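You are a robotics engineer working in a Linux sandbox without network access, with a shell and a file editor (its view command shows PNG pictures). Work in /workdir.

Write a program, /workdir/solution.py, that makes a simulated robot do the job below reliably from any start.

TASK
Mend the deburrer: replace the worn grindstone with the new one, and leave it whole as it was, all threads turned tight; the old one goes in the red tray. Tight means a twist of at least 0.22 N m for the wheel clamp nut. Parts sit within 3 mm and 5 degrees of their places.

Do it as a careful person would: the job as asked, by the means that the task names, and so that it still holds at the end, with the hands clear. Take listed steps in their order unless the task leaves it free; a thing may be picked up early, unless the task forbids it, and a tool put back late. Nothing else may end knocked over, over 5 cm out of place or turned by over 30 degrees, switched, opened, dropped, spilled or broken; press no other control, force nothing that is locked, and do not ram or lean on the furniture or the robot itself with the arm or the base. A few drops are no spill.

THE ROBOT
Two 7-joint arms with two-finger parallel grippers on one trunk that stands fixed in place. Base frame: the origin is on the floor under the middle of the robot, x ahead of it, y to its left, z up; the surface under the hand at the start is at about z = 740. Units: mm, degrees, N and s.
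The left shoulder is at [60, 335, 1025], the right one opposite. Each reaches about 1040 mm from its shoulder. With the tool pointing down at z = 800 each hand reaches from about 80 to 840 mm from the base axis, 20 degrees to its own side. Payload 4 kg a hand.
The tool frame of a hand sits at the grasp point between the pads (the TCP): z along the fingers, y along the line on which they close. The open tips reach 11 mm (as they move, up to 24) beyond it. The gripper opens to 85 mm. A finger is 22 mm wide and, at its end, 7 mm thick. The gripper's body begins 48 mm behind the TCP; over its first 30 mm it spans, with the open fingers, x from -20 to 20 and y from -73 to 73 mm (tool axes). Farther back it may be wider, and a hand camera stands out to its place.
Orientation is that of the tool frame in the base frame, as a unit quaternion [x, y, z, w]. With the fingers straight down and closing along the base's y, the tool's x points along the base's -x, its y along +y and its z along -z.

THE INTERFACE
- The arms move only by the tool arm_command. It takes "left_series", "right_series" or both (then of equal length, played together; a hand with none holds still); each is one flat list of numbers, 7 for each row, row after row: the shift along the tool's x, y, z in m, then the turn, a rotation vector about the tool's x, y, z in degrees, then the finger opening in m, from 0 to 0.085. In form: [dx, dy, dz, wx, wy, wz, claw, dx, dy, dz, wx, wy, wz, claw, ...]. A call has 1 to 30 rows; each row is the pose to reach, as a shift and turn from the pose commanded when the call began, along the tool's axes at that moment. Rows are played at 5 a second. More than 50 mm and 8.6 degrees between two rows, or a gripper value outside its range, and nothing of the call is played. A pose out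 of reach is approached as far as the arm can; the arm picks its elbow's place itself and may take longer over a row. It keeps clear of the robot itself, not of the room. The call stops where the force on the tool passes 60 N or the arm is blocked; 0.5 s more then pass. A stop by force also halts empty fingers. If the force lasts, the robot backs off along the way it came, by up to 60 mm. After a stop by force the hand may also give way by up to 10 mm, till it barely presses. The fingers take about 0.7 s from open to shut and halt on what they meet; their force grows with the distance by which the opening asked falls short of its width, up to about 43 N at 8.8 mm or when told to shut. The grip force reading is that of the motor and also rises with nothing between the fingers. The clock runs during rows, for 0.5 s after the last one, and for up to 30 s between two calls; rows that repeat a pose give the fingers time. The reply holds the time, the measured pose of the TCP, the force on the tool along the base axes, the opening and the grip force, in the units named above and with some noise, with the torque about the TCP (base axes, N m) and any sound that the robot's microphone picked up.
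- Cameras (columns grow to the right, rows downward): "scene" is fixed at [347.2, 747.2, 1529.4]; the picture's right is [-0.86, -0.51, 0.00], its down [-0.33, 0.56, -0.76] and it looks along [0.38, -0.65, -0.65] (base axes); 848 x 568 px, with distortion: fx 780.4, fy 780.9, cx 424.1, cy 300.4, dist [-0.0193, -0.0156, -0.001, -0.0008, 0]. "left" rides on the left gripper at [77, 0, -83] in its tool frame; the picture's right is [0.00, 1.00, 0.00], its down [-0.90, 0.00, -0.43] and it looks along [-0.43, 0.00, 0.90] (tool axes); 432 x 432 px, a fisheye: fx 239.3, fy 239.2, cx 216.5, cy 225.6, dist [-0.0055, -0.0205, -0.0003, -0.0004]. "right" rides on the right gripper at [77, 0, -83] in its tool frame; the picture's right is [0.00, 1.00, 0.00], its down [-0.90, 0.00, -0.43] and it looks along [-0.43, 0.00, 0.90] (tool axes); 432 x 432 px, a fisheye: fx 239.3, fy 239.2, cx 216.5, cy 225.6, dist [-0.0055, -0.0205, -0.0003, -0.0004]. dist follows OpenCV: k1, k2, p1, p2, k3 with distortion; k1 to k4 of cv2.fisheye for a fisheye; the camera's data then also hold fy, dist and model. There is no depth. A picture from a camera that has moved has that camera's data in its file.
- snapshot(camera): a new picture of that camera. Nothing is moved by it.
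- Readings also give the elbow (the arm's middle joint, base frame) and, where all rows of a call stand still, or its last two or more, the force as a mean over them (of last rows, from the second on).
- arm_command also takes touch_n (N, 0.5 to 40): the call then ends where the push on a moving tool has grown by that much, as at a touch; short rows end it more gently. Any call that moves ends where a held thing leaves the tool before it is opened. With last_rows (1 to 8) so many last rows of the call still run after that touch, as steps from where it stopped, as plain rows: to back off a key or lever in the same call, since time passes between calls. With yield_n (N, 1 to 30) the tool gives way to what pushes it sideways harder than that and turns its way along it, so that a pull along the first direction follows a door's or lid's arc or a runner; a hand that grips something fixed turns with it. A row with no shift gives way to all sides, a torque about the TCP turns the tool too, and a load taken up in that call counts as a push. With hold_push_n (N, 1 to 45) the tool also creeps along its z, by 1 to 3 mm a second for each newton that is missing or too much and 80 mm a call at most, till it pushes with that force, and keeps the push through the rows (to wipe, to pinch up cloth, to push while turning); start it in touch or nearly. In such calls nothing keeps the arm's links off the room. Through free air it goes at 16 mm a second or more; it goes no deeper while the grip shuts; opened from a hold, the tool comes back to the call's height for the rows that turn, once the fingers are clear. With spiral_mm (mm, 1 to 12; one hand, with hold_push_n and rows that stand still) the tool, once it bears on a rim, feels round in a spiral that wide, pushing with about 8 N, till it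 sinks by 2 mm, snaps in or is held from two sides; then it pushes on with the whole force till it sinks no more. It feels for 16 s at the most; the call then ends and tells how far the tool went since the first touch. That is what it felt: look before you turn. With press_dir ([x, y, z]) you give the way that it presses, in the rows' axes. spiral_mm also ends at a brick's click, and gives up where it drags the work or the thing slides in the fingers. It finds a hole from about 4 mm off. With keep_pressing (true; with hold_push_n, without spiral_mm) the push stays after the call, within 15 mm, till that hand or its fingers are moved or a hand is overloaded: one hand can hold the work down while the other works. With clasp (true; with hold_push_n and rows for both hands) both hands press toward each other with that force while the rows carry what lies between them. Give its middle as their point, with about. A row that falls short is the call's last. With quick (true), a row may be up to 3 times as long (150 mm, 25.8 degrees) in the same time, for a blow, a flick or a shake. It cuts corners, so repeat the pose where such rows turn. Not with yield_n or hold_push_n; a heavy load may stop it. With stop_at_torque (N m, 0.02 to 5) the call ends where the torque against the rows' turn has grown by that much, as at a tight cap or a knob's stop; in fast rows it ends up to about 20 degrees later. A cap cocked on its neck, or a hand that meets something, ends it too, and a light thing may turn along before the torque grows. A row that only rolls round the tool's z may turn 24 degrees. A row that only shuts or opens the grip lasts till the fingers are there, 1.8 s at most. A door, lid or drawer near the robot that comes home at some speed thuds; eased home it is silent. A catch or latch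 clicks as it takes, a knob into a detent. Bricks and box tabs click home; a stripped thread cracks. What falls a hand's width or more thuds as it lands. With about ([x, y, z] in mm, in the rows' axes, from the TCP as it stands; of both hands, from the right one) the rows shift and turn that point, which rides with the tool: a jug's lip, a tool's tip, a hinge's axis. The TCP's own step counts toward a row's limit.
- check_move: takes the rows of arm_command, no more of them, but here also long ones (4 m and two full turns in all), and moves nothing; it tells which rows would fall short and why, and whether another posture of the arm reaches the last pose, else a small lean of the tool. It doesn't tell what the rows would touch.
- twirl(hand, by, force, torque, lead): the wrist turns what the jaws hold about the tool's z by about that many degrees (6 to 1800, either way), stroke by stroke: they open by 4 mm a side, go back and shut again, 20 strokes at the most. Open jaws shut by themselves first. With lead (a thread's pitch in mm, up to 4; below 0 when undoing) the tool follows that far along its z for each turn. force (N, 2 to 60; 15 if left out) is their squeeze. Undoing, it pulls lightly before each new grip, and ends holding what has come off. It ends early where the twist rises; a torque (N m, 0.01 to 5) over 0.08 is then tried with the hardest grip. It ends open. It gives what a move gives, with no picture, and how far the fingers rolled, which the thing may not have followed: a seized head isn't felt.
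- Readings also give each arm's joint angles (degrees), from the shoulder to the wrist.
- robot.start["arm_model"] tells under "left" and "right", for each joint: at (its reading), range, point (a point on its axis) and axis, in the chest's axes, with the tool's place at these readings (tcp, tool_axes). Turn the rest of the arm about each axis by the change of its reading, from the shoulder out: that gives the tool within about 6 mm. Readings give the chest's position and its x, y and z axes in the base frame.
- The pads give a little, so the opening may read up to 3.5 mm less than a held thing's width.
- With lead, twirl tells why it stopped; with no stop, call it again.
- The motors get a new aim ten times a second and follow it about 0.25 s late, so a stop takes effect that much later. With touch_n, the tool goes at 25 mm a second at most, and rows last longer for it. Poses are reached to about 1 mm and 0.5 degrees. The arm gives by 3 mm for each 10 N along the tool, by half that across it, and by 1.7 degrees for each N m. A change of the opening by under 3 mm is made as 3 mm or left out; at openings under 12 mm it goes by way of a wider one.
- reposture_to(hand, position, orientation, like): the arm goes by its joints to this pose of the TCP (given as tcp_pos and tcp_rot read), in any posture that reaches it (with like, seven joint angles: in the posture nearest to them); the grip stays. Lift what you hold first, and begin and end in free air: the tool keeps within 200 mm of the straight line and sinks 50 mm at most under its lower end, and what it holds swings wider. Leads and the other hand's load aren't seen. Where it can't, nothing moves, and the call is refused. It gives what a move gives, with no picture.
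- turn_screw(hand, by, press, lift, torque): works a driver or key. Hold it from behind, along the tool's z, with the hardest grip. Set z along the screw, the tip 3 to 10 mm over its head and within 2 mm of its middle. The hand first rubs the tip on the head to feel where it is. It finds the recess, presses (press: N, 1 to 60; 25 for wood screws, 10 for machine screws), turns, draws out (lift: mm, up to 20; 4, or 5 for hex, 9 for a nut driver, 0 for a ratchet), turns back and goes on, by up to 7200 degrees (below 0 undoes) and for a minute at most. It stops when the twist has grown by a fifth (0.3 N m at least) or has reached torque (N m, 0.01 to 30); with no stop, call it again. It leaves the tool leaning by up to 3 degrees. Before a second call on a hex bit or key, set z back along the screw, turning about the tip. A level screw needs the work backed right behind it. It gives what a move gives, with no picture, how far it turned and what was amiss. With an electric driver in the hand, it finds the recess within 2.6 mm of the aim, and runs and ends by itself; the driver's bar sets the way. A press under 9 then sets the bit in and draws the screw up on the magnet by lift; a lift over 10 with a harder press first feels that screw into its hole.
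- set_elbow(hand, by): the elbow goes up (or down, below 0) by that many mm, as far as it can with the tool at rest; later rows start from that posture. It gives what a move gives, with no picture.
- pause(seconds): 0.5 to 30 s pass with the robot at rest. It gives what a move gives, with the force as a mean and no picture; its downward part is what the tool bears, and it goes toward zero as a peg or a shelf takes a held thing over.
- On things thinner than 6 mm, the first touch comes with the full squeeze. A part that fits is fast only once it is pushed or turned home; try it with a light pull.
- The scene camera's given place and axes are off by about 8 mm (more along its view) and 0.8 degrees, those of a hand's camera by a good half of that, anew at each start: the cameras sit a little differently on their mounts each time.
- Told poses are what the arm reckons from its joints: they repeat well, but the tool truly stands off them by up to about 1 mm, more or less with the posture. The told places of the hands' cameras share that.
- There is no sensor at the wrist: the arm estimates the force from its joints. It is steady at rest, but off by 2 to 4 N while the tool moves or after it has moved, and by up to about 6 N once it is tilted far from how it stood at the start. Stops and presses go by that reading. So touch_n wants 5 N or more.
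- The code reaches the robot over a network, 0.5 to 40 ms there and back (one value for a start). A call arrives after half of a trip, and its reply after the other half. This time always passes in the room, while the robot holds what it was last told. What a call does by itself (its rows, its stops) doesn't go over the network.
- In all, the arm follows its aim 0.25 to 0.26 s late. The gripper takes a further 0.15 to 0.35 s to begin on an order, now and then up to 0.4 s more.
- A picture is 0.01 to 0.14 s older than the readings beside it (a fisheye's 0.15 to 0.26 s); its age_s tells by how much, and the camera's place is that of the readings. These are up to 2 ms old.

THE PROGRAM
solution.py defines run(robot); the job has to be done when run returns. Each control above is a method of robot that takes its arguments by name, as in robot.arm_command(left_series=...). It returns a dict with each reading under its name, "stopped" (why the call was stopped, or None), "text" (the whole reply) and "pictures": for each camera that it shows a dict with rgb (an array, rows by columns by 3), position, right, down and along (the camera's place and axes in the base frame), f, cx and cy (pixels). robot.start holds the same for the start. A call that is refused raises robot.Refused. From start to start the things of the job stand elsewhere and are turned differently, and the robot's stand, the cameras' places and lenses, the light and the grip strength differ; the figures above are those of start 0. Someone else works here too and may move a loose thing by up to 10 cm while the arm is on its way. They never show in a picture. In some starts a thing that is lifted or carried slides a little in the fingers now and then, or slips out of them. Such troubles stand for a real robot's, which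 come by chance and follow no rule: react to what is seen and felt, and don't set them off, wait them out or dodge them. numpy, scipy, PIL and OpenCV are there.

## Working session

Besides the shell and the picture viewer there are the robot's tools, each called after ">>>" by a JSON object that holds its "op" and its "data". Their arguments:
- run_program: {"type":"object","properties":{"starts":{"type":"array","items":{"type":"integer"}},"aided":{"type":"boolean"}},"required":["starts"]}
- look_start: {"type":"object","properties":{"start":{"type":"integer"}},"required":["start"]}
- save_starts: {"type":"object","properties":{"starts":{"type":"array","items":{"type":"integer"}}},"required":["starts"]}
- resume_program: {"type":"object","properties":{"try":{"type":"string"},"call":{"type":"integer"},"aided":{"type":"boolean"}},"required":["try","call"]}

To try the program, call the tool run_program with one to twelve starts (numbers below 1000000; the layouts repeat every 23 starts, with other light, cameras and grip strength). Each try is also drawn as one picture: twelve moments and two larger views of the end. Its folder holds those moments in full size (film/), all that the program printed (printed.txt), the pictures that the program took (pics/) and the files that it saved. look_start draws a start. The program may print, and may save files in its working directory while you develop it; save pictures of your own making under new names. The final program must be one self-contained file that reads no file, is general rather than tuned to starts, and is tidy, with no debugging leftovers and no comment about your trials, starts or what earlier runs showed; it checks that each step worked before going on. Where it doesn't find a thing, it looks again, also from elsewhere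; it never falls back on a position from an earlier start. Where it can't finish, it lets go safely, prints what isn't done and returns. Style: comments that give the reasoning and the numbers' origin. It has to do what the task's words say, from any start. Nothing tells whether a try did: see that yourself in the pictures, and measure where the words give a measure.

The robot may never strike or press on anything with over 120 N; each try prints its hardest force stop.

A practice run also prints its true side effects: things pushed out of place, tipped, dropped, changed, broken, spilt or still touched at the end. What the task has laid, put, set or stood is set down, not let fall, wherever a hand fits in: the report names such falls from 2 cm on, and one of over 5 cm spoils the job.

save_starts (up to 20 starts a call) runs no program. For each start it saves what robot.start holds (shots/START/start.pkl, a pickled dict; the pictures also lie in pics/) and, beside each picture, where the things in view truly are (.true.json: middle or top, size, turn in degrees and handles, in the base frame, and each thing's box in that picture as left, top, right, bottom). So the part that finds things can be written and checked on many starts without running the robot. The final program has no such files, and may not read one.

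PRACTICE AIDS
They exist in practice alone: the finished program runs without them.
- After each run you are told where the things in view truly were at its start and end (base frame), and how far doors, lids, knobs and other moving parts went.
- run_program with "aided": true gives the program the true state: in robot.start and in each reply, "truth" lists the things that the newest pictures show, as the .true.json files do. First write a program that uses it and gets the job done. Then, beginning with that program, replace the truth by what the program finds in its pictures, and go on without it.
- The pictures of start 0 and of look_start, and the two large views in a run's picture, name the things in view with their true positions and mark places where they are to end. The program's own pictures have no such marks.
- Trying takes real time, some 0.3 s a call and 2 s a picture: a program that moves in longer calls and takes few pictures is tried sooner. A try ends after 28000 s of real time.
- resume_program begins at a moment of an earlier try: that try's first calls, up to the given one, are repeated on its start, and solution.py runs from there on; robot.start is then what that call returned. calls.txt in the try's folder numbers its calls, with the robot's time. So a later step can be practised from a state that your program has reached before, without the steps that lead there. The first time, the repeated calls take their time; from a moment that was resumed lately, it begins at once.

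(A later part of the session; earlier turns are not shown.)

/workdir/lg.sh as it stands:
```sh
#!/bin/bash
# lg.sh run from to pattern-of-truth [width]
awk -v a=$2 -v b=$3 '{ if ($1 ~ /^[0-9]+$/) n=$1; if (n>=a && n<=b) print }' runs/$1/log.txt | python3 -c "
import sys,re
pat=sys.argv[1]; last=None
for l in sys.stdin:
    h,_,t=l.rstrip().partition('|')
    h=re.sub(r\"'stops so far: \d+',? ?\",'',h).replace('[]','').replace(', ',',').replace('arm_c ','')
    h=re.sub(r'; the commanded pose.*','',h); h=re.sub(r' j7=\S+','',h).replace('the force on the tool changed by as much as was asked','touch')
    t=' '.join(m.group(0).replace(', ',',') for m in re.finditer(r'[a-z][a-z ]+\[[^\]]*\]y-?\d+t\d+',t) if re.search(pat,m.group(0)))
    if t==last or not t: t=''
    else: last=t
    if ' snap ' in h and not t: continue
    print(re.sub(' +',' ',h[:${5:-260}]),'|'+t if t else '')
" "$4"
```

```bash
cd /workdir; cat p3_job.py
```

```text
# ---------------------------------------------------------------- the room on the bench

BENCH = 740.0
PLATE = BENCH + 70          # the machine's top plate
STONE_SEAT = PLATE + 14     # the flange under the stone
NUT_SEAT = STONE_SEAT + 20
STUD_TOP = PLATE + 50
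PIN_TOP = PLATE + 27
THREAD = 9.0                # the nut rises so far before it is off its thread
PITCH = 1.5
TRAY_FLOOR = BENCH + 4
CARRY = BENCH + 38          # a part's foot at this height clears the tray and the other small parts

# Bodies as boxes in their own frames: (middle x, middle y, half length, half width, top).
BOXES = {
    "machine": [(2.5, 0, 78, 85, 0), (0, 0, 14, 104, -63), (-63, 0, 11, 30, 18), (0, 0, 17, 17, 14), (0, 0, 5, 5, 50),
                (0, -53.6, 3, 3, 27), (0, 53.6, 3, 3, 27)],
    "hood": [(0, 0, 39, 39, 65), (0, 0, 12, 12, 87), (0, 0, 10, 64, 15)],
    "nut": [(0, 0, 18, 18, 20)],
    "worn stone": [(0, 0, 28, 28, 20)],
    "new stone": [(0, 0, 28, 28, 20)],
    "tray": [(0, 0, 60, 75, 4), (-56, 0, 4, 75, 30), (56, 0, 4, 75, 30), (0, -71, 60, 4, 30), (0, 71, 60, 4, 30)],
}


def shortfall(points, bodies, beside, above):
    """How far the points have to rise to pass the bench and the bodies with these margins."""
    need = BENCH + above - points[:, 2].min()
    for body in bodies:
        local = apply(inv(matrix(body.pose)), points)
        for x, y, half_x, half_y, top in BOXES[body.name]:
            outside = np.maximum(np.abs(local[:, :2] - [x, y]) - [half_x, half_y], 0)
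            over = np.hypot(*outside.T) < beside
            if over.any():
                need = max(need, top + above - local[over, 2].min())
    return need


def underside(part):
    """Points all over a part's foot, closer together than any margin is wide."""
    return np.vstack([circle(r, bottom, ANY, int(r * 0.7) + 1, y)[:, :3]
                      for y, radius, bottom, _ in part.drums for r in np.arange(radius, 0, -10)])


class BenchMap:
    """Where the bench is bare: the smooth surface round the machine, up to the nearest sharp edge."""
    STEP, CELLS = 4.0, 130

    def __init__(self, views, machine, known):
        bare = False
        for view in views:
            self.grid, colours, shown = view.flatten(machine.pose, BENCH, self.CELLS, self.STEP)
            smooth = cv2.GaussianBlur(colours, (0, 0), 0.8)
            # Shadows on the bench change by under 4 % from cell to cell, outlines and print by far more.
            calm = shown & (np.abs(cv2.Laplacian(smooth, cv2.CV_32F)).max(2) < 0.025)
            calm &= np.hypot(*np.gradient(smooth.mean(2))) < 0.05
            calm = cv2.erode(calm.astype(np.uint8), np.ones((3, 3), np.uint8))
            _, regions = cv2.connectedComponents(calm, connectivity=4)
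            distance = np.hypot(*(self.grid[..., :2] - machine.pose[:2]).T).T
            around = regions[(distance > 130) & (distance < 230) & (calm > 0)]
            if len(around):
                bare = bare | (regions == np.bincount(around).argmax())
        # The things of the job are reckoned with by their own shapes, wherever they are by then.
        for body in known:
            local = apply(inv(matrix(body.pose)), self.grid)
            _, _, half_x, half_y, _ = BOXES[body.name][0]
            bare = bare | ((np.abs(local[..., 0]) < half_x + 40) & (np.abs(local[..., 1]) < half_y + 40))
        # Specks on the bench are no obstacles, and narrow smooth strips off it are no bench.
        bare = cv2.morphologyEx(bare.astype(np.uint8), cv2.MORPH_CLOSE, np.ones((5, 5), np.uint8))
        bare = cv2.morphologyEx(bare, cv2.MORPH_OPEN, np.ones((13, 13), np.uint8))
        self.distance = self.STEP * (cv2.distanceTransform(bare, cv2.DIST_L2, 3)
                                     - cv2.distanceTransform(1 - bare, cv2.DIST_L2, 3))

    def room(self, points):
        """How far the points are from anything unknown; below 0 inside it."""
        cells = np.round((points[:, :2] - self.grid[0, 0, :2]) / self.STEP).astype(int).clip(0, 2 * self.CELLS)
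        return self.distance[cells[:, 0], cells[:, 1]]


# ---------------------------------------------------------------- the job

PIVOT = 14.0    # the pads touch a part this far beyond the TCP
HOVER = 45.0    # from so high over its grip, the camera sees a part whole beside the fingers


def grip_frame(part, spin, lean):
    """The hand's frame in the part's: spun about its axis, and leaning back toward the camera's side."""
    return (matrix(pose_at((0, 0), part.grip - PIVOT, spin)) @ matrix([0, 0, 0, 0, -lean, 0])
            @ matrix(pose_at((0, 0), PIVOT)))


def leaning(xy, z, yaw, lean):
    return pose_of(matrix(pose_at(xy, z, yaw)) @ matrix([0, 0, 0, 0, -lean, 0]), yaw)


class Job:
    def __init__(self, robot):
        self.hands = [Hand(robot, "left"), Hand(robot, "right")]
        self.hand = None
        self.machine, self.tray = make_machine(), make_tray()
        self.hood, self.nut = make_hood(), make_nut()
        self.worn = make_stone("worn stone", (0.6, 0.75, 0), grey)
        self.new = make_stone("new stone", (0, 0.85, 0.5), pink)
        self.bench = None

    def bodies(self, but=None):
        every = (self.machine, self.tray, self.hood, self.nut, self.worn, self.new)
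        return [body for body in every if body.pose is not None and body is not but]

    def on_spindle(self, z):
        return pose_at(self.machine.pose, z, self.machine.pose[5])

    # ------------------------------------------------------------ getting about

    def travel(self, goal, step=None):
        """Takes the hand to the pose over whatever stands between, a part no higher than it has to go."""
        hand, part = self.hand, self.hand.load
        points, lowest, margin = hull(max(hand.asked, hand.opening)), BENCH + 140, 25
        if part:
            points = np.vstack([points, apply(hand.hold, underside(part))])
            lowest, margin = CARRY + hand.pose[2] - part.pose[2], 14
        length = apart(hand.pose, goal)
        path = np.linspace(hand.pose, goal, int(max(length / 12, abs(goal[5] - hand.pose[5]) / 7, 1)) + 1)
        floors = [max(lowest, pose[2] + shortfall(apply(matrix(pose), points), self.bodies(part), margin + 4, margin))
                  for pose in path]
        if not part:
            floors = np.maximum(floors, path[:, 2])
        along = np.linspace(0, length, len(path))
        path[:, 2] = (np.array(floors) - np.abs(along - along[:, None])).max(1)    # ramps of 45 degrees
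        bends = np.r_[True, np.abs(np.diff(path[:, 2], 2)) > 1, True]
        stopped = hand.follow([*path[bends], goal], step=step or (22 if part else 35))
        if stopped:
            raise Stuck(f"the {hand.side} hand was stopped on its way: {stopped}")

    def withdraw(self):
        """Puts the working hand aside: high up, on its own side, where the other has the bench to itself."""
        if self.hand:
            spot = self.hand.shoulder[:2] + [320, -85 * self.hand.sign]
            self.travel(pose_at(spot, BENCH + 340, self.hand.easy_yaw(spot)))

    def use(self, hand):
        if hand is not self.hand:
            self.withdraw()
            self.hand = hand

    def view_from(self, xy, z, yaw=None, lean=0.0):
        """Looks from about there: nearer to the shoulder if the arm is too short."""
        hand = self.hand
        pose = leaning(xy, z, hand.easy_yaw(xy) if yaw is None else yaw, lean)
        inward = heading(hand.bearing(xy))
        for _ in range(60):
            if hand.reaches(pose):
                break
            pose[:2] -= 5 * inward
        hand.asked = OPEN
        self.travel(pose)
        return hand.look()

    # ------------------------------------------------------------ getting to know the bench

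    def overviews(self):
        """Pictures of the whole bench from above the leaflet's height, the hand's own half first."""
        sign = self.hand.sign
        for x, y in ((450, 50), (450, 250), (450, -120), (570, 100)):
            yield self.view_from((x, y * sign), BENCH + 320, lean=15)

    def find_machine(self):
        hood, machine = self.hood, self.machine
        for view in self.overviews():
            if not recognise(view, hood, pose_at(view.hand[:2, 3] + [130, 0], PLATE), 330):
                continue
            close = self.view_from(hood.pose, PLATE + 170)
            if not recognise(close, hood, hood.pose, 40):
                continue
            # The hood looks the same both ways round; the plate's tool rest tells which it is.
            matches = []
            for turn in (0, 180):
                machine.pose = hood.pose + [0, 0, 0, 0, 0, turn]
                matches.append((fit([close], [machine], [5, 5, 3, 0, 0, 3], [hood], (8, 5, 3, 1.5)), machine.pose[5]))
            machine.pose = pose_at(hood.pose, PLATE, wrap(max(matches)[1]))
            return view
        raise Stuck("the deburrer is nowhere to be seen")

    def calibrate(self):
        """Finds how the hand's camera truly sits, from the machine seen with the hand turned and leaning.

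        Turning tells an offset of the camera from one of the machine; heights and leans tell its angles."""
        hand, centre = self.hand, self.machine.pose[:2]
        bearing = hand.bearing(centre)
        views = [self.view_from(centre + shift * heading(bearing + 90), PLATE + z, bearing + hand.sign * turn, lean)
                 for shift, z, turn, lean in ((-45, 165, 25, 0), (0, 130, 110, 0), (0, 130, 195, 0),
                                              (45, 150, 50, 0), (0, 125, 25, 20), (0, 112, 25, 0))]
        self.hood.pose = self.machine.pose.copy()
        # The mount may be off by some 5 mm and half a degree.
        share = fit(views, [self.machine, self.hood], [20, 20, 0, 0, 0, 5], reaches=(16, 12, 8, 5, 3, 2, 1.5),
                    mount_slack=[5, 5, 5, 0.5, 0.5, 0.5])
        print(f". calibrated {hand.side} {share:.2f} {self.machine.pose.round(2)} {pose_of(inv(hand.mount) @ views[0].mount).round(2)}")
        if share < 0.55:
            raise Stuck(f"the deburrer doesn't look as it should to the {hand.side} camera")
        hand.mount = views[0].mount
        return views

    def survey(self):
        for hand in self.hands:
            hand.raise_elbow()
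        self.use(self.hands[1])
        views = []
        for hand in self.hands:
            self.use(hand)
            overview = self.find_machine() if self.machine.pose is None else next(self.overviews())
            views += [overview] + self.calibrate()
            overview.mount = hand.mount
        self.worn.pose, self.nut.pose = self.on_spindle(STONE_SEAT), self.on_spindle(NUT_SEAT)
        for part in (self.tray, self.new):
            if not any(self.spot(view, part) for view in views):
                self.search(part)
        self.bench = BenchMap(views, self.machine, (self.machine, self.tray, self.new))
        print(". survey", self.tray.pose.round(1), self.new.pose.round(1))

    # ------------------------------------------------------------ finding parts

    def spot(self, view, part, around=None, span=380):
        """Looks for a loose part in one picture: on the bench, in the tray and on the machine's plate."""
        around = view.hand[:2, 3] + [60, 0] if around is None else around
        if part is self.tray:
            guesses = [(pose_at(xy, BENCH, yaw), 40) for xy, yaw in red_patches(view, BENCH + 29)]
            if part.pose is not None:
                guesses.insert(0, (part.pose, 120))
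            return any(recognise(view, part, guess, reach, self.bodies(part)) for guess, reach in guesses)
        yaw = 0 if part.pose is None else part.pose[5]
        for xy, level, reach in ((around, BENCH, span), (self.machine.pose, PLATE, 80)):
            kept = part.pose
            if recognise(view, part, pose_at(xy, level, yaw), reach, self.bodies(part)):
                floor = self.floor_under(part.pose)
                if abs(floor - level) < 10:
                    return floor == level or recognise(view, part, pose_at(part.pose, floor, part.pose[5]), 12)
                part.pose = kept
        return False

    def floor_under(self, point):
        surfaces = [body for body in (self.machine, self.tray) if body.pose is not None]
        for body in surfaces:
            x, y, half_x, half_y, top = BOXES[body.name][0]
            local = apply(inv(matrix(body.pose)), np.r_[point[:2], 0])
            if abs(local[0] - x) < half_x and abs(local[1] - y) < half_y:
                return body.pose[2] + top
        return BENCH

    def search(self, part):
        """Looks for the part where it was last, then all over the bench with either hand."""
        if part.pose is not None:
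            last = part.pose[:2]
            for turn in (25, 115, 205):
                view = self.view_from(last, PLATE + 140, self.hand.bearing(last) + self.hand.sign * turn)
                if self.spot(view, part, last, 220):
                    return
        for hand in sorted(self.hands, key=lambda hand: hand is not self.hand):
            self.use(hand)
            if any(self.spot(view, part) for view in self.overviews()):
                return
        raise Stuck(f"the {part.name} is nowhere to be seen")

    def sight_machine(self, view):
        """The arm's reckoning is off by up to 1 mm with its posture, so the machine is taken from each close picture."""
        kept = self.machine.pose
        share = fit([view], [self.machine], [1.5, 1.5, 0, 0, 0, 0.3], self.bodies(self.machine), (3, 2, 1.5))
        print(f". machine {share:.2f} {(self.machine.pose - kept).round(2)}")
        if share < 0.5 or apart(kept, self.machine.pose) > 3:
            self.machine.pose = kept

    def height_on_spindle(self, view, part, heights):
        """The height at which the part sits on the spindle (the hood: on its pins), or None if it doesn't."""
        self.sight_machine(view)
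        kept, matches = part.pose, []
        for z in heights:
            part.pose = self.on_spindle(z)
            matches.append((fit([view], [part], [0.2, 0.2, 2, 0, 0, 0], self.bodies(part), (2.5, 1.5)), part.pose[2]))
        share, z = max(matches)
        print(f". on spindle {part.name} {share:.2f} {z:.1f}")
        part.pose = self.on_spindle(z)
        if share > 0.5 and painted(view, part):
            return z
        part.pose = kept
        return None

    # ------------------------------------------------------------ taking hold

    def hand_poses(self, hand, part, pose, spins, lean, opening):
        """The poses with these spins from which the hand can work on the part there, each with a cost."""
        points = hull(opening)
        for spin in spins:
            frame = matrix(pose) @ grip_frame(part, spin, lean)
            goal = pose_of(frame, hand.middle_yaw(pose))
            if not (hand.reaches(goal) and hand.reaches(raised(goal, 62))):
                continue
            placed = apply(frame, points)
            gaps = [gap for gap in (3, 7, 12, 20) if shortfall(placed, self.bodies(part), gap, 1.5) <= 0]
            if gaps:
                # The leaflet leans back by a third of its height.
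                room = (self.bench.room(placed) + (placed[:, 2] - BENCH) / 3).min()
                yield abs(goal[5] - hand.easy_yaw(pose)) / 10 - 1.5 * max(gaps) - min(room, 25), goal

    def plan(self, part, target):
        """The hand, and the pose for it, to take the part so that it can also be put down at the target."""
        options = []
        for hand in self.hands:
            for lean in (0, 10, 18):
                spins = np.arange(0, 360, 15) - (0 if part is self.hood else part.pose[5])
                takes = list(self.hand_poses(hand, part, part.pose, spins, lean, part.width + 22))
                if part is self.hood:
                    # Held with the eyes beside the fingers, both are in sight and a lean doesn't matter.
                    takes = [(cost + 60 * abs(np.sin(np.radians(goal[5] - part.pose[5]))), goal) for cost, goal in takes]
                puts = list(self.hand_poses(hand, part, target, np.arange(0, 360, 15), lean, part.width + 16))
                if takes and puts:
                    cost, goal = min(takes, key=lambda take: take[0])
                    cost += 3 * lean + 5 * (hand is not self.hand) + apart(hand.shoulder, target) / 20
                    options.append((cost, hand, goal))
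        if not options:
            raise Stuck(f"no hand can take the {part.name} where it lies")
        return min(options, key=lambda option: option[0])[1:]

    def see_again(self, view, part, span):
        """Whether the part is still within 5 mm of where it was; its pose is brought up to date."""
        was = part.pose
        if apart(was, self.machine.pose) < 4:
            return self.height_on_spindle(view, part, [was[2]]) is not None
        if recognise(view, part, was, span, self.bodies(part)):
            print(f". again {part.name} {(part.pose - was).round(1)}")
            return apart(was, part.pose) < 5 and abs(was[5] - part.pose[5]) < 8
        return None

    def reach_for(self, part, target):
        """Brings the open fingers round the part. It may be moved meanwhile, so each stage begins with a look."""
        for _ in range(8):
            hand, goal = self.plan(part, target)
            self.use(hand)
            grip = inv(matrix(part.pose)) @ matrix(goal)
            hand.asked = OPEN
            self.travel(raised(goal, HOVER))
            seen = self.see_again(hand.look(), part, 120)
            if seen:
                hand.asked = part.width + 22
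                goal = pose_of(matrix(part.pose) @ grip, goal[5])
                hand.move(raised(goal, HOVER - 10), rest=3)
                if hand.move(goal, step=5, touch_n=15):
                    seen = False
                else:
                    seen = self.see_again(hand.look(), part, 20)
                if seen:
                    goal = pose_of(matrix(part.pose) @ grip, goal[5])
                    if apart(goal, hand.pose) > 0.8:
                        hand.move(goal)
                    return
                hand.rise(HOVER)
            elif seen is None:
                self.search(part)
        raise Stuck(f"the hand doesn't get round the {part.name}")

    def close_on(self, part):
        hand = self.hand
        hand.set_fingers(0)
        # The pads give, so the opening may read up to 3.5 mm less than the part is wide.
        if not -4.5 < hand.opening - part.width < 2.5:
            hand.set_fingers(part.width + 22)
            raise Slipped
        hand.load, hand.hold = part, inv(matrix(hand.pose)) @ matrix(part.pose)

    def see_in_hand(self, view):
        """Measures how the part sits in the fingers."""
        hand, part = self.hand, self.hand.load
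        was, turns = part.pose, 3 * bool(part.turns)
        share = fit([view], [part], [2, 2, 0, 0, 0, turns], reaches=(4, 2.5, 1.5))
        level = part.pose
        part.pose = was
        free = fit([view], [part], [4, 4, 4, 5, 5, turns], reaches=(8, 5, 3, 2, 1.5))
        print(f". in hand {part.name} {share:.2f} {(level - was).round(1)} free {free:.2f} {(part.pose - was).round(1)} -> {level.round(1)}")
        if share > 0.5 and free < share + 0.15:
            part.pose = level
        hand.hold = inv(view.hand) @ matrix(part.pose)

    def take(self, part, target):
        self.reach_for(part, target)
        if part is self.nut and apart(part.pose, self.machine.pose) < 4:
            self.unscrew()
        else:
            self.close_on(part)
            self.see_in_hand(self.hand.look())
        # Straight up, until the foot is off the spindle or the pins.
        on_machine = apart(part.pose, self.machine.pose) < 4
        clear = STUD_TOP + 14 if on_machine else max(part.pose[2] + 20, CARRY)
        if self.hand.rise(clear - part.pose[2], step=5, touch_n=25):
            self.hand.let_go(part.width + 22)
            raise Slipped
        self.see_in_hand(self.hand.look())

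    def unscrew(self):
        """Turns the nut off in strokes under a light pull, which lifts it as soon as its thread ends."""
        hand, nut = self.hand, self.nut
        stroke, pull = 270, 3.5     # the arm gives 3 mm for 10 N, so this pulls with about 12 N
        climb = PITCH * stroke / 360
        begin = hand.middle_yaw(nut.pose) - 20 * hand.sign - stroke / 2
        for _ in range(16):
            hand.move(pose_at(self.machine.pose, nut.pose[2] + nut.grip, begin), rest=2)
            self.close_on(nut)
            low, foot = hand.pose[2], nut.pose[2]
            hand.rise(pull, step=1)
            hand.move(hand.pose + [0, 0, climb, 0, 0, stroke], rest=2)
            print(f". stroke {hand.pose[2] - low:.1f} {hand.reply[hand.side + '_force']}")
            if hand.pose[2] - low > climb + 0.6 * pull:
                return
            hand.let_go(nut.width + 14)
            nut.pose = self.on_spindle(min(foot + climb, NUT_SEAT + THREAD))
        raise Stuck("the nut doesn't come off")

    # ------------------------------------------------------------ putting down

    def carry(self, target, height):
        """Carries the part upright to that height over the target."""
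        hand, part = self.hand, self.hand.load
        grip = pose_of(inv(hand.hold))
        if part is self.hood and target[2] == PLATE:
            spins = [grip[5]]
        else:
            spins = np.arange(0, 360, 15)
        lean = -(heading(grip[5] + 90) @ grip[3:5])
        options = [(cost + abs(goal[5] - hand.pose[5]) / 10, goal)
                   for cost, goal in self.hand_poses(hand, part, target, spins, lean, part.width + 16)]
        if not options:
            return False
        goal = min(options, key=lambda option: option[0])[1]
        turned = pose_at(target, target[2] + height, goal[5] - grip[5])
        self.travel(pose_of(matrix(turned) @ inv(hand.hold), goal[5]))
        return True

    def lower(self, z):
        """Lowers the part until it bears; returns how far over z its foot then is."""
        hand, part = self.hand, self.hand.load
        # The force reading wanders by 2 to 4 N, so a touch is 8 N; that is 2.5 mm of the arm's give.
        hand.rise(z - 4 - part.pose[2], step=4, rest=0, touch_n=8)
        return part.pose[2] - z

    def release(self, z):
        hand, part = self.hand, self.hand.load
        part.pose[2:5] = z, 0, 0
        hand.let_go(part.width + 16)
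        hand.asked = part.width + 22
        hand.rise(HOVER + 3, step=12)
        hand.asked = OPEN

    def set_down(self, target):
        """Sets the part down on the bench or in the tray; True if it is then seen to stand there."""
        hand, part = self.hand, self.hand.load
        if not self.carry(target, CARRY - target[2]):
            raise Stuck(f"there is no room for the hand to set the {part.name} down")
        self.see_in_hand(hand.look())
        for _ in range(3):
            gap = self.lower(target[2])
            print(f". down {part.name} {gap:.1f}")
            if abs(gap) < 2.5:
                break
        self.release(target[2])
        return self.see_again(hand.look(), part, 30)

    def free_spot(self, part):
        """The nearest bare spot in front of the machine with room for the part and for the hand round it."""
        spots = self.bench.grid[::4, ::4].reshape(-1, 3)
        room = self.bench.room(spots)
        for body in self.bodies(part):
            size = {"machine": 95, "tray": 80, "hood": 55}.get(body.name, 30)
            room = np.minimum(room, np.hypot(*(spots[:, :2] - body.pose[:2]).T) - size)
        reach = np.hypot(*(spots[:, :2] - self.hand.shoulder[:2]).T)
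        cost = (np.hypot(*(spots[:, :2] - self.machine.pose[:2]).T) + 0.3 * reach + 4 * np.maximum(110 - room, 0)
                + 5 * np.maximum(330 - reach, 0) + 5 * np.maximum(reach - 640, 0))
        return pose_at(spots[cost.argmin()], BENCH, part.pose[5])

    def mount(self, target, entry):
        """Lowers the part over the spindle or the pins, whose tops are at the entry height; True if it went home."""
        hand, part = self.hand, self.hand.load
        if not self.carry(target, STUD_TOP + 14 - target[2]):
            return False
        for attempt in range(4):
            # The bores catch from 1.5 mm off, the hood's eyes from 1 degree. A move misses by about 0.5 mm.
            for _ in range(6):
                view = hand.look()
                self.see_in_hand(view)
                self.sight_machine(view)
                over = self.on_spindle(entry + 6)
                over[5] = part.pose[5] + (wrap(over[5] - part.pose[5]) if part is self.hood else 0)
                miss = part.pose - over
                print(". miss", miss.round(2))
                if np.hypot(*miss[:2]) < 0.6 and abs(miss[2]) < 2 and tilt_of(miss) < 1 and abs(miss[5]) < 0.5:
                    break
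                goal = pose_of(matrix(over) @ inv(hand.hold), hand.pose[5])
                hand.follow([np.r_[goal[:2], max(goal[2], hand.pose[2]), goal[3:]], goal], step=6)
            gap = self.lower(target[2])
            print(f". mount {part.name} {gap:.1f}")
            if gap > 2:
                hand.follow([], rest=3, hold_push_n=10, spiral_mm=4)
                gap = part.pose[2] - target[2]
                if gap > 2:
                    gap = self.lower(target[2])
                print(f". spiral {part.name} {gap:.1f}")
            if gap < 2:
                part.pose[:2] = self.machine.pose[:2]
                self.release(target[2])
                z = self.height_on_spindle(hand.look(), part, target[2] + np.array([0, 3]))
                return z is not None and abs(z - target[2]) < 2
            hand.rise(entry + 8 - part.pose[2], step=5)
        return False

    # ------------------------------------------------------------ the steps

    def bring(self, part, target, put):
        """Takes the part and puts it at the target. A part that slips away is looked for and taken again."""
        for _ in range(8):
            try:
                self.take(part, target())
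                if put(target()):
                    return
                if self.hand.load:
                    self.set_down(self.free_spot(part))
                    continue
            except Slipped:
                print(f"The {part.name} slipped; looking for it.")
            self.search(part)
        raise Stuck(f"the {part.name} doesn't get to its place")

    def lay_aside(self, part):
        self.bring(part, lambda: self.free_spot(part), self.set_down)

    def put_in_tray(self, target):
        hand = self.hand
        self.carry(target, 70)
        was = self.tray.pose
        self.spot(hand.look(), self.tray)
        print(". tray", (self.tray.pose - was).round(1))
        return self.set_down(pose_at(self.tray.pose, TRAY_FLOOR))

    def tighten(self):
        hand, nut = self.hand, self.nut
        for _ in range(7):
            hand.asked = nut.width + 16
            hand.move(pose_at(self.machine.pose, nut.pose[2] + nut.grip, hand.pose[5]), step=10, rest=2)
            # Twice the 0.22 N m asked for, as the wrist's reading is good to about 0.1 N m.
            hand.take_in(hand.robot.twirl(hand=hand.side, by=720, force=20, torque=0.45, lead=PITCH))
            tight = "rose to the torque" in hand.reply["text"]
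            z = self.height_on_spindle(hand.look(), nut, np.arange(NUT_SEAT, NUT_SEAT + THREAD + 1, 1.5))
            if tight:
                hand.rise(HOVER)
                return
        raise Stuck("the nut doesn't get tight")

    def steps(self):
        yield "look the bench over", self.survey
        yield "take the hood off", lambda: self.lay_aside(self.hood)
        yield "take the nut off", lambda: self.lay_aside(self.nut)
        yield "put the worn stone in the tray", lambda: self.bring(
            self.worn, lambda: pose_at(self.tray.pose, TRAY_FLOOR), self.put_in_tray)
        yield "fit the new stone", lambda: self.bring(
            self.new, lambda: self.on_spindle(STONE_SEAT), lambda target: self.mount(target, STUD_TOP))
        yield "put the nut on", lambda: self.bring(
            self.nut, lambda: self.on_spindle(NUT_SEAT + THREAD), lambda target: self.mount(target, STUD_TOP))
        yield "tighten the nut", self.tighten
        yield "put the hood back", lambda: self.bring(
            self.hood, lambda: self.on_spindle(PLATE), lambda target: self.mount(target, PIN_TOP))
        yield "take the hands clear", self.withdraw


def run(robot):
    job = Job(robot)
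    steps = list(job.steps())
    for number, (name, step) in enumerate(steps):
        try:
            step()
            print(". done", name)
        except (Stuck, robot.Refused) as trouble:
            print(f"Stopped: {trouble}. Not done: {', '.join(name for name, _ in steps[number:])}.")
            return
    print("The deburrer has its new stone and is whole again; the worn stone lies in the tray.")
```

```bash
cd /workdir; ls runs | tail -12; cat vt.py; cat data.py; ./lg.sh 010_start25 0 75 'nut|hood' 220
```

```text
006_start6
006_start9
007_start24
007_start25
007_start26
007_start29
007_start32
007_start36
008_start3
009_start24
010_start25
010_start26
from p1_vision import *
import pickle, data, time
def hand_pose(rep, side):
    T=np.eye(4); T[:3,:3]=Rotation.from_quat(rep[side+'_tcp_rot']).as_matrix(); T[:3,3]=rep[side+'_tcp_pos']
    return pose_of(T@FLIP)
def mount0(st, side):
    p=st['pictures'][side]; C=np.eye(4); C[:3,:3]=np.array([p['right'],p['down'],p['along']]).T; C[:3,3]=p['position']
    return inv(matrix(hand_pose(st,side)))@C
def views(run):
    st,sh=data.shots(run,raw=True); M={s:mount0(st,s) for s in('left','right')}
    return st,[(n,c,View(p,hand_pose(last,c),last[c+'_width'],M[c]),last,T) for n,c,p,last,T in sh if c!='scene']
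def draw(view,parts,others=(),scale=2):
    im=cv2.resize((255*(view.lens['rgb']/255)**.7).astype(np.uint8)[:,:,::-1],None,fx=scale,fy=scale,interpolation=cv2.INTER_CUBIC)
    for part in parts:
        P=apply(matrix(part.pose),part.edges[:,:3]); ok=view.shows(P)
        for b in (*parts,*others): ok&=~b.hides(P,view.eye)
        for q in view.project(P)[ok]: cv2.circle(im,tuple(np.round((q+.5)*scale-.5).astype(int)),1,(0,255,0),-1)
    return im
def sheet(ims,cols,f='/tmp/a.png'):
    ims=list(ims)
    while len(ims)%cols: ims.append(ims[0]*0)
    cv2.imwrite(f,np.vstack([np.hstack(ims[i:i+cols]) for i in range(0,len(ims),cols)]))
import pickle,numpy as np,os
def fix(p,tcp):
    p=dict(p); r,d,a=(np.array(p[k]) for k in('right','down','along'))
    s,c=np.sin(np.radians(25.5)),np.cos(np.radians(25.5))
    x=-c*d-s*a; z=-s*d+c*a
    p['position']=np.array(tcp)+77*x-83*z; return p
def shots(run,raw=False):
    """yield (call no, camera, picture dict, last readings, truth dict)"""
    st,log=pickle.load(open(f'runs/{run}/log.pkl','rb')); last=st; out=[]
    for n,name,kw,rep in log:
        if 'left_tcp_pos' in rep: last=rep
        if name=='snapshot':
            c=kw['camera']; p=rep['pictures'][c]
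            if c!='scene' and not raw: p=fix(p,last[c+'_tcp_pos'])
            out.append((n,c,p,last,{t['name']:t for t in rep.get('truth',[]) if 'centre' in t}))
    return st,out
1 0.8 set_e l [366.1,85.8,1145.3] [-0.0,0.0,0.0] F[0.0,-0.1,-0.1] w85.3 e[140,303,1437] {'by': 120} ['left hand out of reach,approached as far as the arm can: row 1']  |wheel hood[655,-90,853]y-90t0
2 2.2 set_e r [389.5,-243.7,1131.4] [0.0,-0.1,0.0] F[-1.0,-0.1,0.8] w85.3 e[110,-389,1439] {'by': 120} ['right hand out of reach,approached as far as the arm can: row 1']  
3 3.9 r [380.4,-250.4,1080.3] [-0.0,0.0,-10.0] F[-0.9,0.2,0.6] w85.3 e[99,-381,1441]  
4 5.8 l [450.4,49.6,1060.3] [-2.8,-14.6,-11.2] F[1.3,2.4,2.0] w85.3 e[164,290,1430]  
7 9.8 l [606.8,-59.0,980.1] [-0.2,-0.2,-10.7] F[1.8,2.3,0.8] w85.3 e[370,143,1240]  
10 12.4 l [582.6,-90.6,974.6] [0.2,-0.0,-10.6] F[1.3,2.8,1.1] w85.3 e[359,124,1238]  
13 16.9 l [617.9,-65.9,939.7] [0.1,0.2,74.0] F[-0.5,0.2,1.1] w85.3 e[374,128,1219]  
16 21.5 l [618.7,-65.8,939.9] [-0.1,0.1,159.7] F[1.9,2.5,-0.9] w85.3 e[367,120,1221]  
19 27.6 l [634.7,-26.8,960.8] [-0.3,-0.2,14.3] F[0.9,-0.1,0.0] w85.3 e[383,162,1236]  
22 30.7 l [654.5,-91.5,934.8] [-3.5,-19.7,-10.7] F[2.0,3.0,1.8] w85.3 e[340,153,1284]  
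25 33.5 l [622.8,-68.4,922.4] [0.1,-0.4,-10.7] F[0.2,0.9,1.5] w85.3 e[382,135,1213]  
>> . calibrated left 0.62 [ 654.43 -89.9 810. 0. 0. -180.18] [ 2.46 -2.86 1.73 -0.49 -0.07 0.21] 
28 38.5 l [380.5,250.1,1080.2] [-0.0,0.3,9.9] F[1.8,1.5,1.6] w85.3 e[86,337,1445]  
29 41.1 r [450.1,-49.8,1060.2] [2.8,-14.9,11.0] F[-1.4,0.7,0.5] w85.3 e[230,-341,1410]  
32 44.8 r [671.9,-131.3,973.6] [0.2,0.2,-2.5] F[0.3,0.8,0.4] w85.3 e[411,-305,1256]  
35 49.3 r [654.5,-89.7,939.8] [-0.1,0.1,-87.6] F[-0.7,1.1,0.2] w85.3 e[398,-270,1268]  
38 53.8 r [654.6,-90.4,940.6] [-0.0,0.0,-172.4] F[-0.1,1.4,-0.1] w85.3 e[383,-245,1281]  
41 60.0 r [636.5,-47.7,960.0] [-0.2,-0.1,-27.7] F[-0.9,0.0,-0.1] w85.3 e[400,-254,1260]  
44 63.1 r [654.9,-89.9,934.7] [-0.4,-20.0,-2.6] F[-0.6,1.2,-0.4] w85.3 e[359,-320,1320]  
47 65.8 r [654.4,-90.2,921.4] [-0.5,-0.1,-2.7] F[-0.6,2.0,0.2] w85.3 e[416,-293,1247]  
>> . calibrated right 0.62 [ 655.06 -90.02 810. 0. 0. -180.06] [ 7.06 -0.97 -0.85 -0.61 0.71 0.09] 
>> . survey [ 632.7 -308.3 740. 0. 0. -0.4] [487.7 -76.9 740. 0. 0. 0. ] 
>> . done look the bench over 
50 69.3 r [655.6,-90.3,947.7] [0.2,0.0,0.0] F[0.3,1.7,-0.2] w85.3 e[412,-290,1252]  
>> . machine 0.58 [ 1.28 0.65 0. 0. 0. -0.1 ] 
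>> . on spindle hood 0.71 809.3 
53 71.6 r [655.7,-89.1,936.4] [0.1,0.0,0.0] F[-1.3,1.0,0.2] w46.4 e[414,-291,1249]  
54 73.9 r [656.4,-89.8,901.3] [0.1,0.0,0.0] F[-0.6,0.0,0.4] w46.4 e[420,-296,1240] {'touch_n': 15}  
>> . machine 0.65 [ 0.06 -0.51 0. 0. 0. 0.01] 
>> . on spindle hood 0.65 809.1 
57 76.8 r [656.5,-89.7,901.5] [0.1,0.0,0.0] F[-0.3,0.0,0.7] w24.1 e[420,-296,1240]  |wheel hood[655,-90,854]y-90t0
>> . in hand hood 0.65 [-0.6 0.3 0. 0. 0. 0.2] free 0.69 [-0.6 0.4 0.7 -0.1 -1. 0.2] -> [ 655.7 -89.6 809.1 0. 0. -179.9] 
60 81.2 r [656.6,-89.2,966.3] [0.0,0.1,-0.3] F[-0.8,0.2,-2.4] w24.1 e[409,-282,1255] {'touch_n': 25}  |wheel hood[655,-89,918]y-90t0
62 snap right  |wheel hood[655,-90,918]y-91t0
>> . in hand hood 0.78 [-0.3 0.1 0. 0. 0. -0. ] free 0.76 [-0.4 0.1 0.3 0.1 -0.1 0.1] -> [ 655.5 -89.4 873.6 -0.1 0.1 -180.4] 
63 86.8 r [456.4,-227.1,870.9] [0.0,0.1,-0.5] F[-0.6,0.6,-1.9] w24.1 e[295,-429,1359]  |wheel hood[455,-227,823]y-91t0
>> . in hand hood 0.74 [-0.1 0.1 0. 0. 0. -0.1] free 0.74 [-0.1 0. 0.5 -0.1 -0.3 0.1] -> [ 455.1 -227.1 778.3 -0.1 0.1 -180.5] 
66 90.5 r [456.6,-226.5,831.7] [-0.0,0.0,-0.3] F[-0.2,-1.0,4.7] w24.1 e[319,-424,1343] {'touch_n': 8}  |wheel hood[455,-227,784]y-90t0
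>> . down hood -0.7 
67 92.6 r [456.6,-226.5,831.7] [-0.0,0.0,-0.3] F[-0.2,-0.6,0.0] w40.0 e[319,-424,1343]  |wheel hood[455,-227,783]y-90t0
68 94.1 r [456.2,-226.5,876.9] [-0.0,0.0,-0.3] F[-0.7,1.4,-0.5] w46.1 e[292,-429,1362]  
>> . again hood [-0.2 0.1 0. 0. 0. 0.1] 
>> . done take the hood off 
71 98.3 r [655.2,-90.3,918.1] [0.1,0.2,0.0] F[-1.1,1.4,0.8] w85.3 e[417,-293,1245]  
>> . machine 0.87 [3.42 0.1 0. 0. 0. 0.19] 
>> . on spindle nut 0.85 842.2 
74 100.6 r [657.0,-89.6,906.0] [-0.3,-0.1,0.0] F[-0.7,0.5,1.4] w51.8 e[419,-292,1241]  
75 102.7 r [656.0,-89.9,871.0] [0.1,0.1,0.0] F[-0.7,2.0,-0.1] w51.8 e[426,-298,1231] {'touch_n': 15}  
```

View /workdir/start0/pics/000_scene.png

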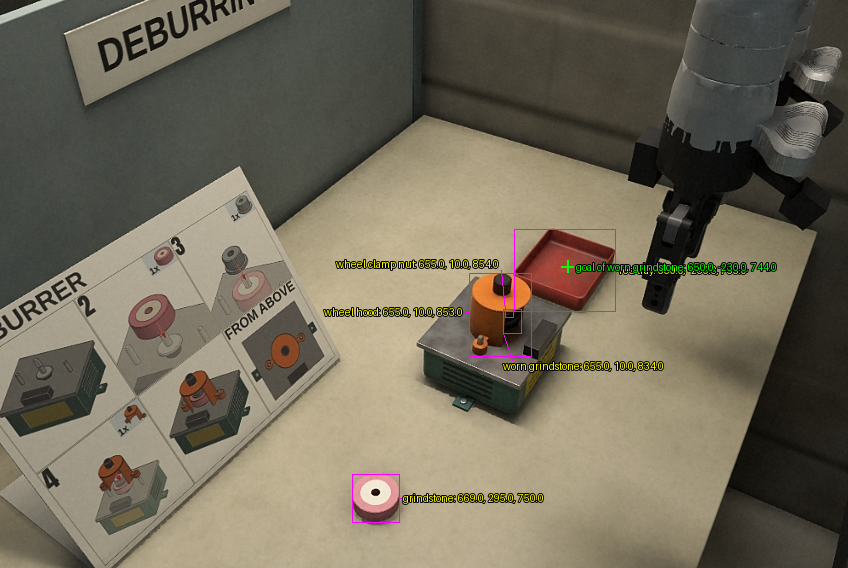

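```bash
cd /workdir; ./lg.sh 010_start25 75 125 'nut' 200
```

```text
75 102.7 r [656.0,-89.9,871.0] [0.1,0.1,0.0] F[-0.7,2.0,-0.1] w51.8 e[426,-298,1231] {'touch_n': 15}  
>> . machine 0.58 [ 0.86 -0.07 0. 0. 0. 0.03] 
>> . on spindle nut 0.94 842.4 
78 104.6 r [657.1,-89.5,871.0] [0.1,0.1,0.0] F[-1.2,2.1,-0.4] w51.8 e[426,-297,1230]  
79 111.3 r [657.7,-90.2,871.6] [-0.1,-0.2,138.8] F[-0.6,2.0,0.4] w51.8 e[382,-216,1270]  
80 113.6 r [657.9,-90.3,871.3] [-0.2,-0.3,87.2] F[-1.5,0.5,0.9] w51.8 e[372,-191,1270]  
81 115.5 r [654.9,-90.0,871.6] [-0.2,0.0,87.2] F[-5.8,-0.6,3.4] w29.9 e[372,-191,1271]  
82 117.0 r [654.9,-90.0,871.7] [-0.2,0.2,87.2] F[-4.4,0.8,-3.2] w29.9 e[372,-191,1271]  
83 123.5 r [654.9,-89.9,872.7] [-0.1,0.0,-47.8] F[-4.4,2.0,-4.3] w29.9 e[415,-282,1246]  
84 125.7 r [654.9,-90.1,873.0] [0.0,0.3,-2.9] F[-6.9,0.4,-3.2] w29.9 e[425,-297,1232]  
>> . stroke 1.4 [-6.9,0.4,-3.2] 
85 127.8 r [654.8,-90.1,873.0] [0.0,0.3,-2.9] F[-0.2,0.7,0.2] w43.9 e[425,-297,1232]  
86 134.3 r [659.4,-89.8,876.1] [-0.1,-0.6,132.4] F[0.8,0.5,0.0] w43.9 e[379,-209,1271]  
87 136.4 r [659.9,-90.5,875.3] [-0.2,-0.5,87.5] F[0.2,1.0,0.2] w43.9 e[371,-189,1270]  
88 138.1 r [655.2,-90.0,875.4] [-0.2,0.1,87.6] F[-8.2,-0.4,1.4] w29.9 e[371,-189,1271]  
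89 139.6 r [655.2,-90.0,875.4] [-0.2,0.2,87.6] F[-8.6,-0.7,-2.5] w29.9 e[371,-189,1271]  
90 146.2 r [655.1,-90.1,876.3] [-0.0,-0.1,-47.6] F[-8.6,0.0,-2.7] w29.9 e[414,-282,1247]  
91 148.3 r [655.3,-90.2,876.5] [-0.1,0.3,-2.6] F[-10.5,-0.4,-2.3] w29.9 e[423,-294,1234]  
>> . stroke 1.1 [-10.5,-0.4,-2.3] 
92 150.4 r [655.2,-90.2,876.5] [-0.1,0.3,-2.6] F[-1.5,0.5,0.6] w43.9 e[423,-294,1234]  
93 156.9 r [661.6,-90.3,878.2] [-0.1,-0.7,138.1] F[-0.4,0.1,-0.2] w43.9 e[380,-210,1271]  
94 159.2 r [661.7,-90.3,877.5] [-0.1,-0.9,87.4] F[-1.1,1.2,0.5] w43.9 e[370,-187,1271]  
95 161.1 r [654.9,-89.4,877.6] [-0.2,0.0,87.6] F[-13.8,0.1,3.3] w29.9 e[369,-187,1272]  
96 162.7 r [655.0,-89.4,877.6] [-0.2,0.0,87.6] F[-13.7,0.1,-0.4] w29.9 e[369,-186,1272]  
97 169.2 r [655.4,-90.2,878.5] [-0.0,-0.1,-47.5] F[-13.3,-2.5,-1.1] w29.9 e[412,-278,1250]  
98 171.3 r [655.6,-90.0,878.6] [0.0,0.1,-2.5] F[-12.5,-0.6,-1.9] w29.9 e[422,-294,1236]  
>> . stroke 1.0 [-12.5,-0.6,-1.9] 
99 173.4 r [655.6,-90.0,878.6] [0.0,0.1,-2.4] F[-0.8,1.4,-0.3] w43.9 e[422,-294,1236]  
100 179.9 r [663.8,-90.4,879.2] [0.1,-0.9,138.2] F[-0.9,1.4,0.6] w43.9 e[379,-210,1271]  
101 182.2 r [662.6,-89.8,878.3] [0.1,-0.6,86.9] F[-3.4,0.1,-0.5] w44.3 e[371,-186,1269]  
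102 184.2 r [655.2,-88.5,878.9] [0.0,0.3,86.8] F[-18.7,-1.3,6.1] w28.8 e[370,-186,1270]  
103 185.7 r [655.2,-88.5,878.9] [-0.1,0.2,86.8] F[-16.9,-1.0,1.0] w28.8 e[370,-186,1270]  
104 192.2 r [656.2,-91.1,880.0] [-0.4,0.2,-47.9] F[-15.8,-4.6,-0.6] w28.8 e[414,-279,1247]  
105 194.3 r [656.5,-90.0,880.2] [-0.3,0.1,-3.0] F[-15.3,-3.9,-0.2] w28.8 e[421,-290,1237]  
>> . stroke 1.3 [-15.3,-3.9,-0.2] 
106 196.4 r [656.4,-90.0,880.2] [-0.3,0.1,-3.0] F[-1.0,0.0,1.0] w44.3 e[421,-291,1237]  
107 202.9 r [664.5,-90.1,879.4] [0.3,-1.0,132.4] F[-0.7,-1.2,1.2] w44.3 e[378,-207,1271]  
108 205.0 r [662.6,-89.0,878.4] [0.2,-0.9,87.2] F[-3.5,-0.2,1.1] w44.6 e[370,-186,1270]  
109 207.0 r [655.1,-87.9,879.3] [0.3,0.4,87.2] F[-17.7,-2.6,3.6] w28.8 e[370,-186,1270]  
110 208.5 r [655.2,-87.9,879.3] [0.3,0.3,87.2] F[-16.9,-1.6,-1.8] w28.8 e[370,-186,1270]  
111 215.0 r [656.2,-91.2,880.1] [-0.1,0.3,-47.6] F[-16.8,-4.7,-0.3] w28.8 e[412,-276,1250]  
112 217.1 r [656.8,-90.1,880.2] [-0.2,0.2,-2.7] F[-15.0,-3.5,-1.0] w28.8 e[422,-291,1236]  
>> . stroke 0.9 [-15.0,-3.5,-1.0] 
113 219.2 r [656.8,-90.1,880.2] [-0.2,0.2,-2.7] F[-0.7,0.5,0.3] w44.3 e[422,-291,1237]  
114 226.0 r [664.4,-89.9,880.3] [0.4,-1.3,132.6] F[-2.4,-0.9,0.3] w44.6 e[377,-208,1273]  
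115 228.1 r [662.8,-89.8,879.0] [0.5,-1.1,87.7] F[-6.2,-1.7,0.1] w45.4 e[369,-187,1272]  
116 230.1 r [655.2,-88.7,879.9] [0.4,0.4,87.7] F[-20.6,-3.7,5.4] w29.2 e[370,-187,1271]  
117 231.6 r [655.2,-88.7,879.9] [0.4,0.4,87.7] F[-19.4,-2.4,2.2] w29.2 e[370,-187,1271]  
118 238.1 r [656.0,-91.0,881.0] [-0.0,0.3,-47.5] F[-17.3,-5.5,-0.3] w28.8 e[411,-276,1250]  
119 240.2 r [656.1,-90.1,881.2] [0.0,0.3,-2.3] F[-18.6,-4.2,-0.4] w28.8 e[421,-291,1237]  
>> . stroke 1.3 [-18.6,-4.2,-0.4] 
120 242.5 r [656.1,-90.2,881.2] [0.0,0.3,-2.4] F[-0.8,1.2,-0.3] w44.3 e[421,-292,1238]  
121 249.0 r [665.7,-90.1,882.2] [0.7,-1.7,138.5] F[-1.0,0.1,0.1] w44.3 e[376,-210,1275]  
122 251.3 r [663.0,-90.2,880.3] [0.4,-1.2,87.3] F[-6.4,-0.8,0.8] w45.4 e[368,-186,1273]  
123 253.2 r [655.0,-88.5,880.5] [0.4,0.1,87.4] F[-22.8,-3.0,4.0] w28.8 e[368,-185,1273]  
124 254.8 r [655.0,-88.5,880.5] [0.5,-0.0,87.2] F[-21.6,-2.4,0.5] w28.8 e[368,-185,1273]  
125 261.3 r [656.1,-91.2,881.4] [-0.1,0.0,-47.6] F[-20.8,-6.8,-1.0] w28.8 e[410,-276,1252]  
```

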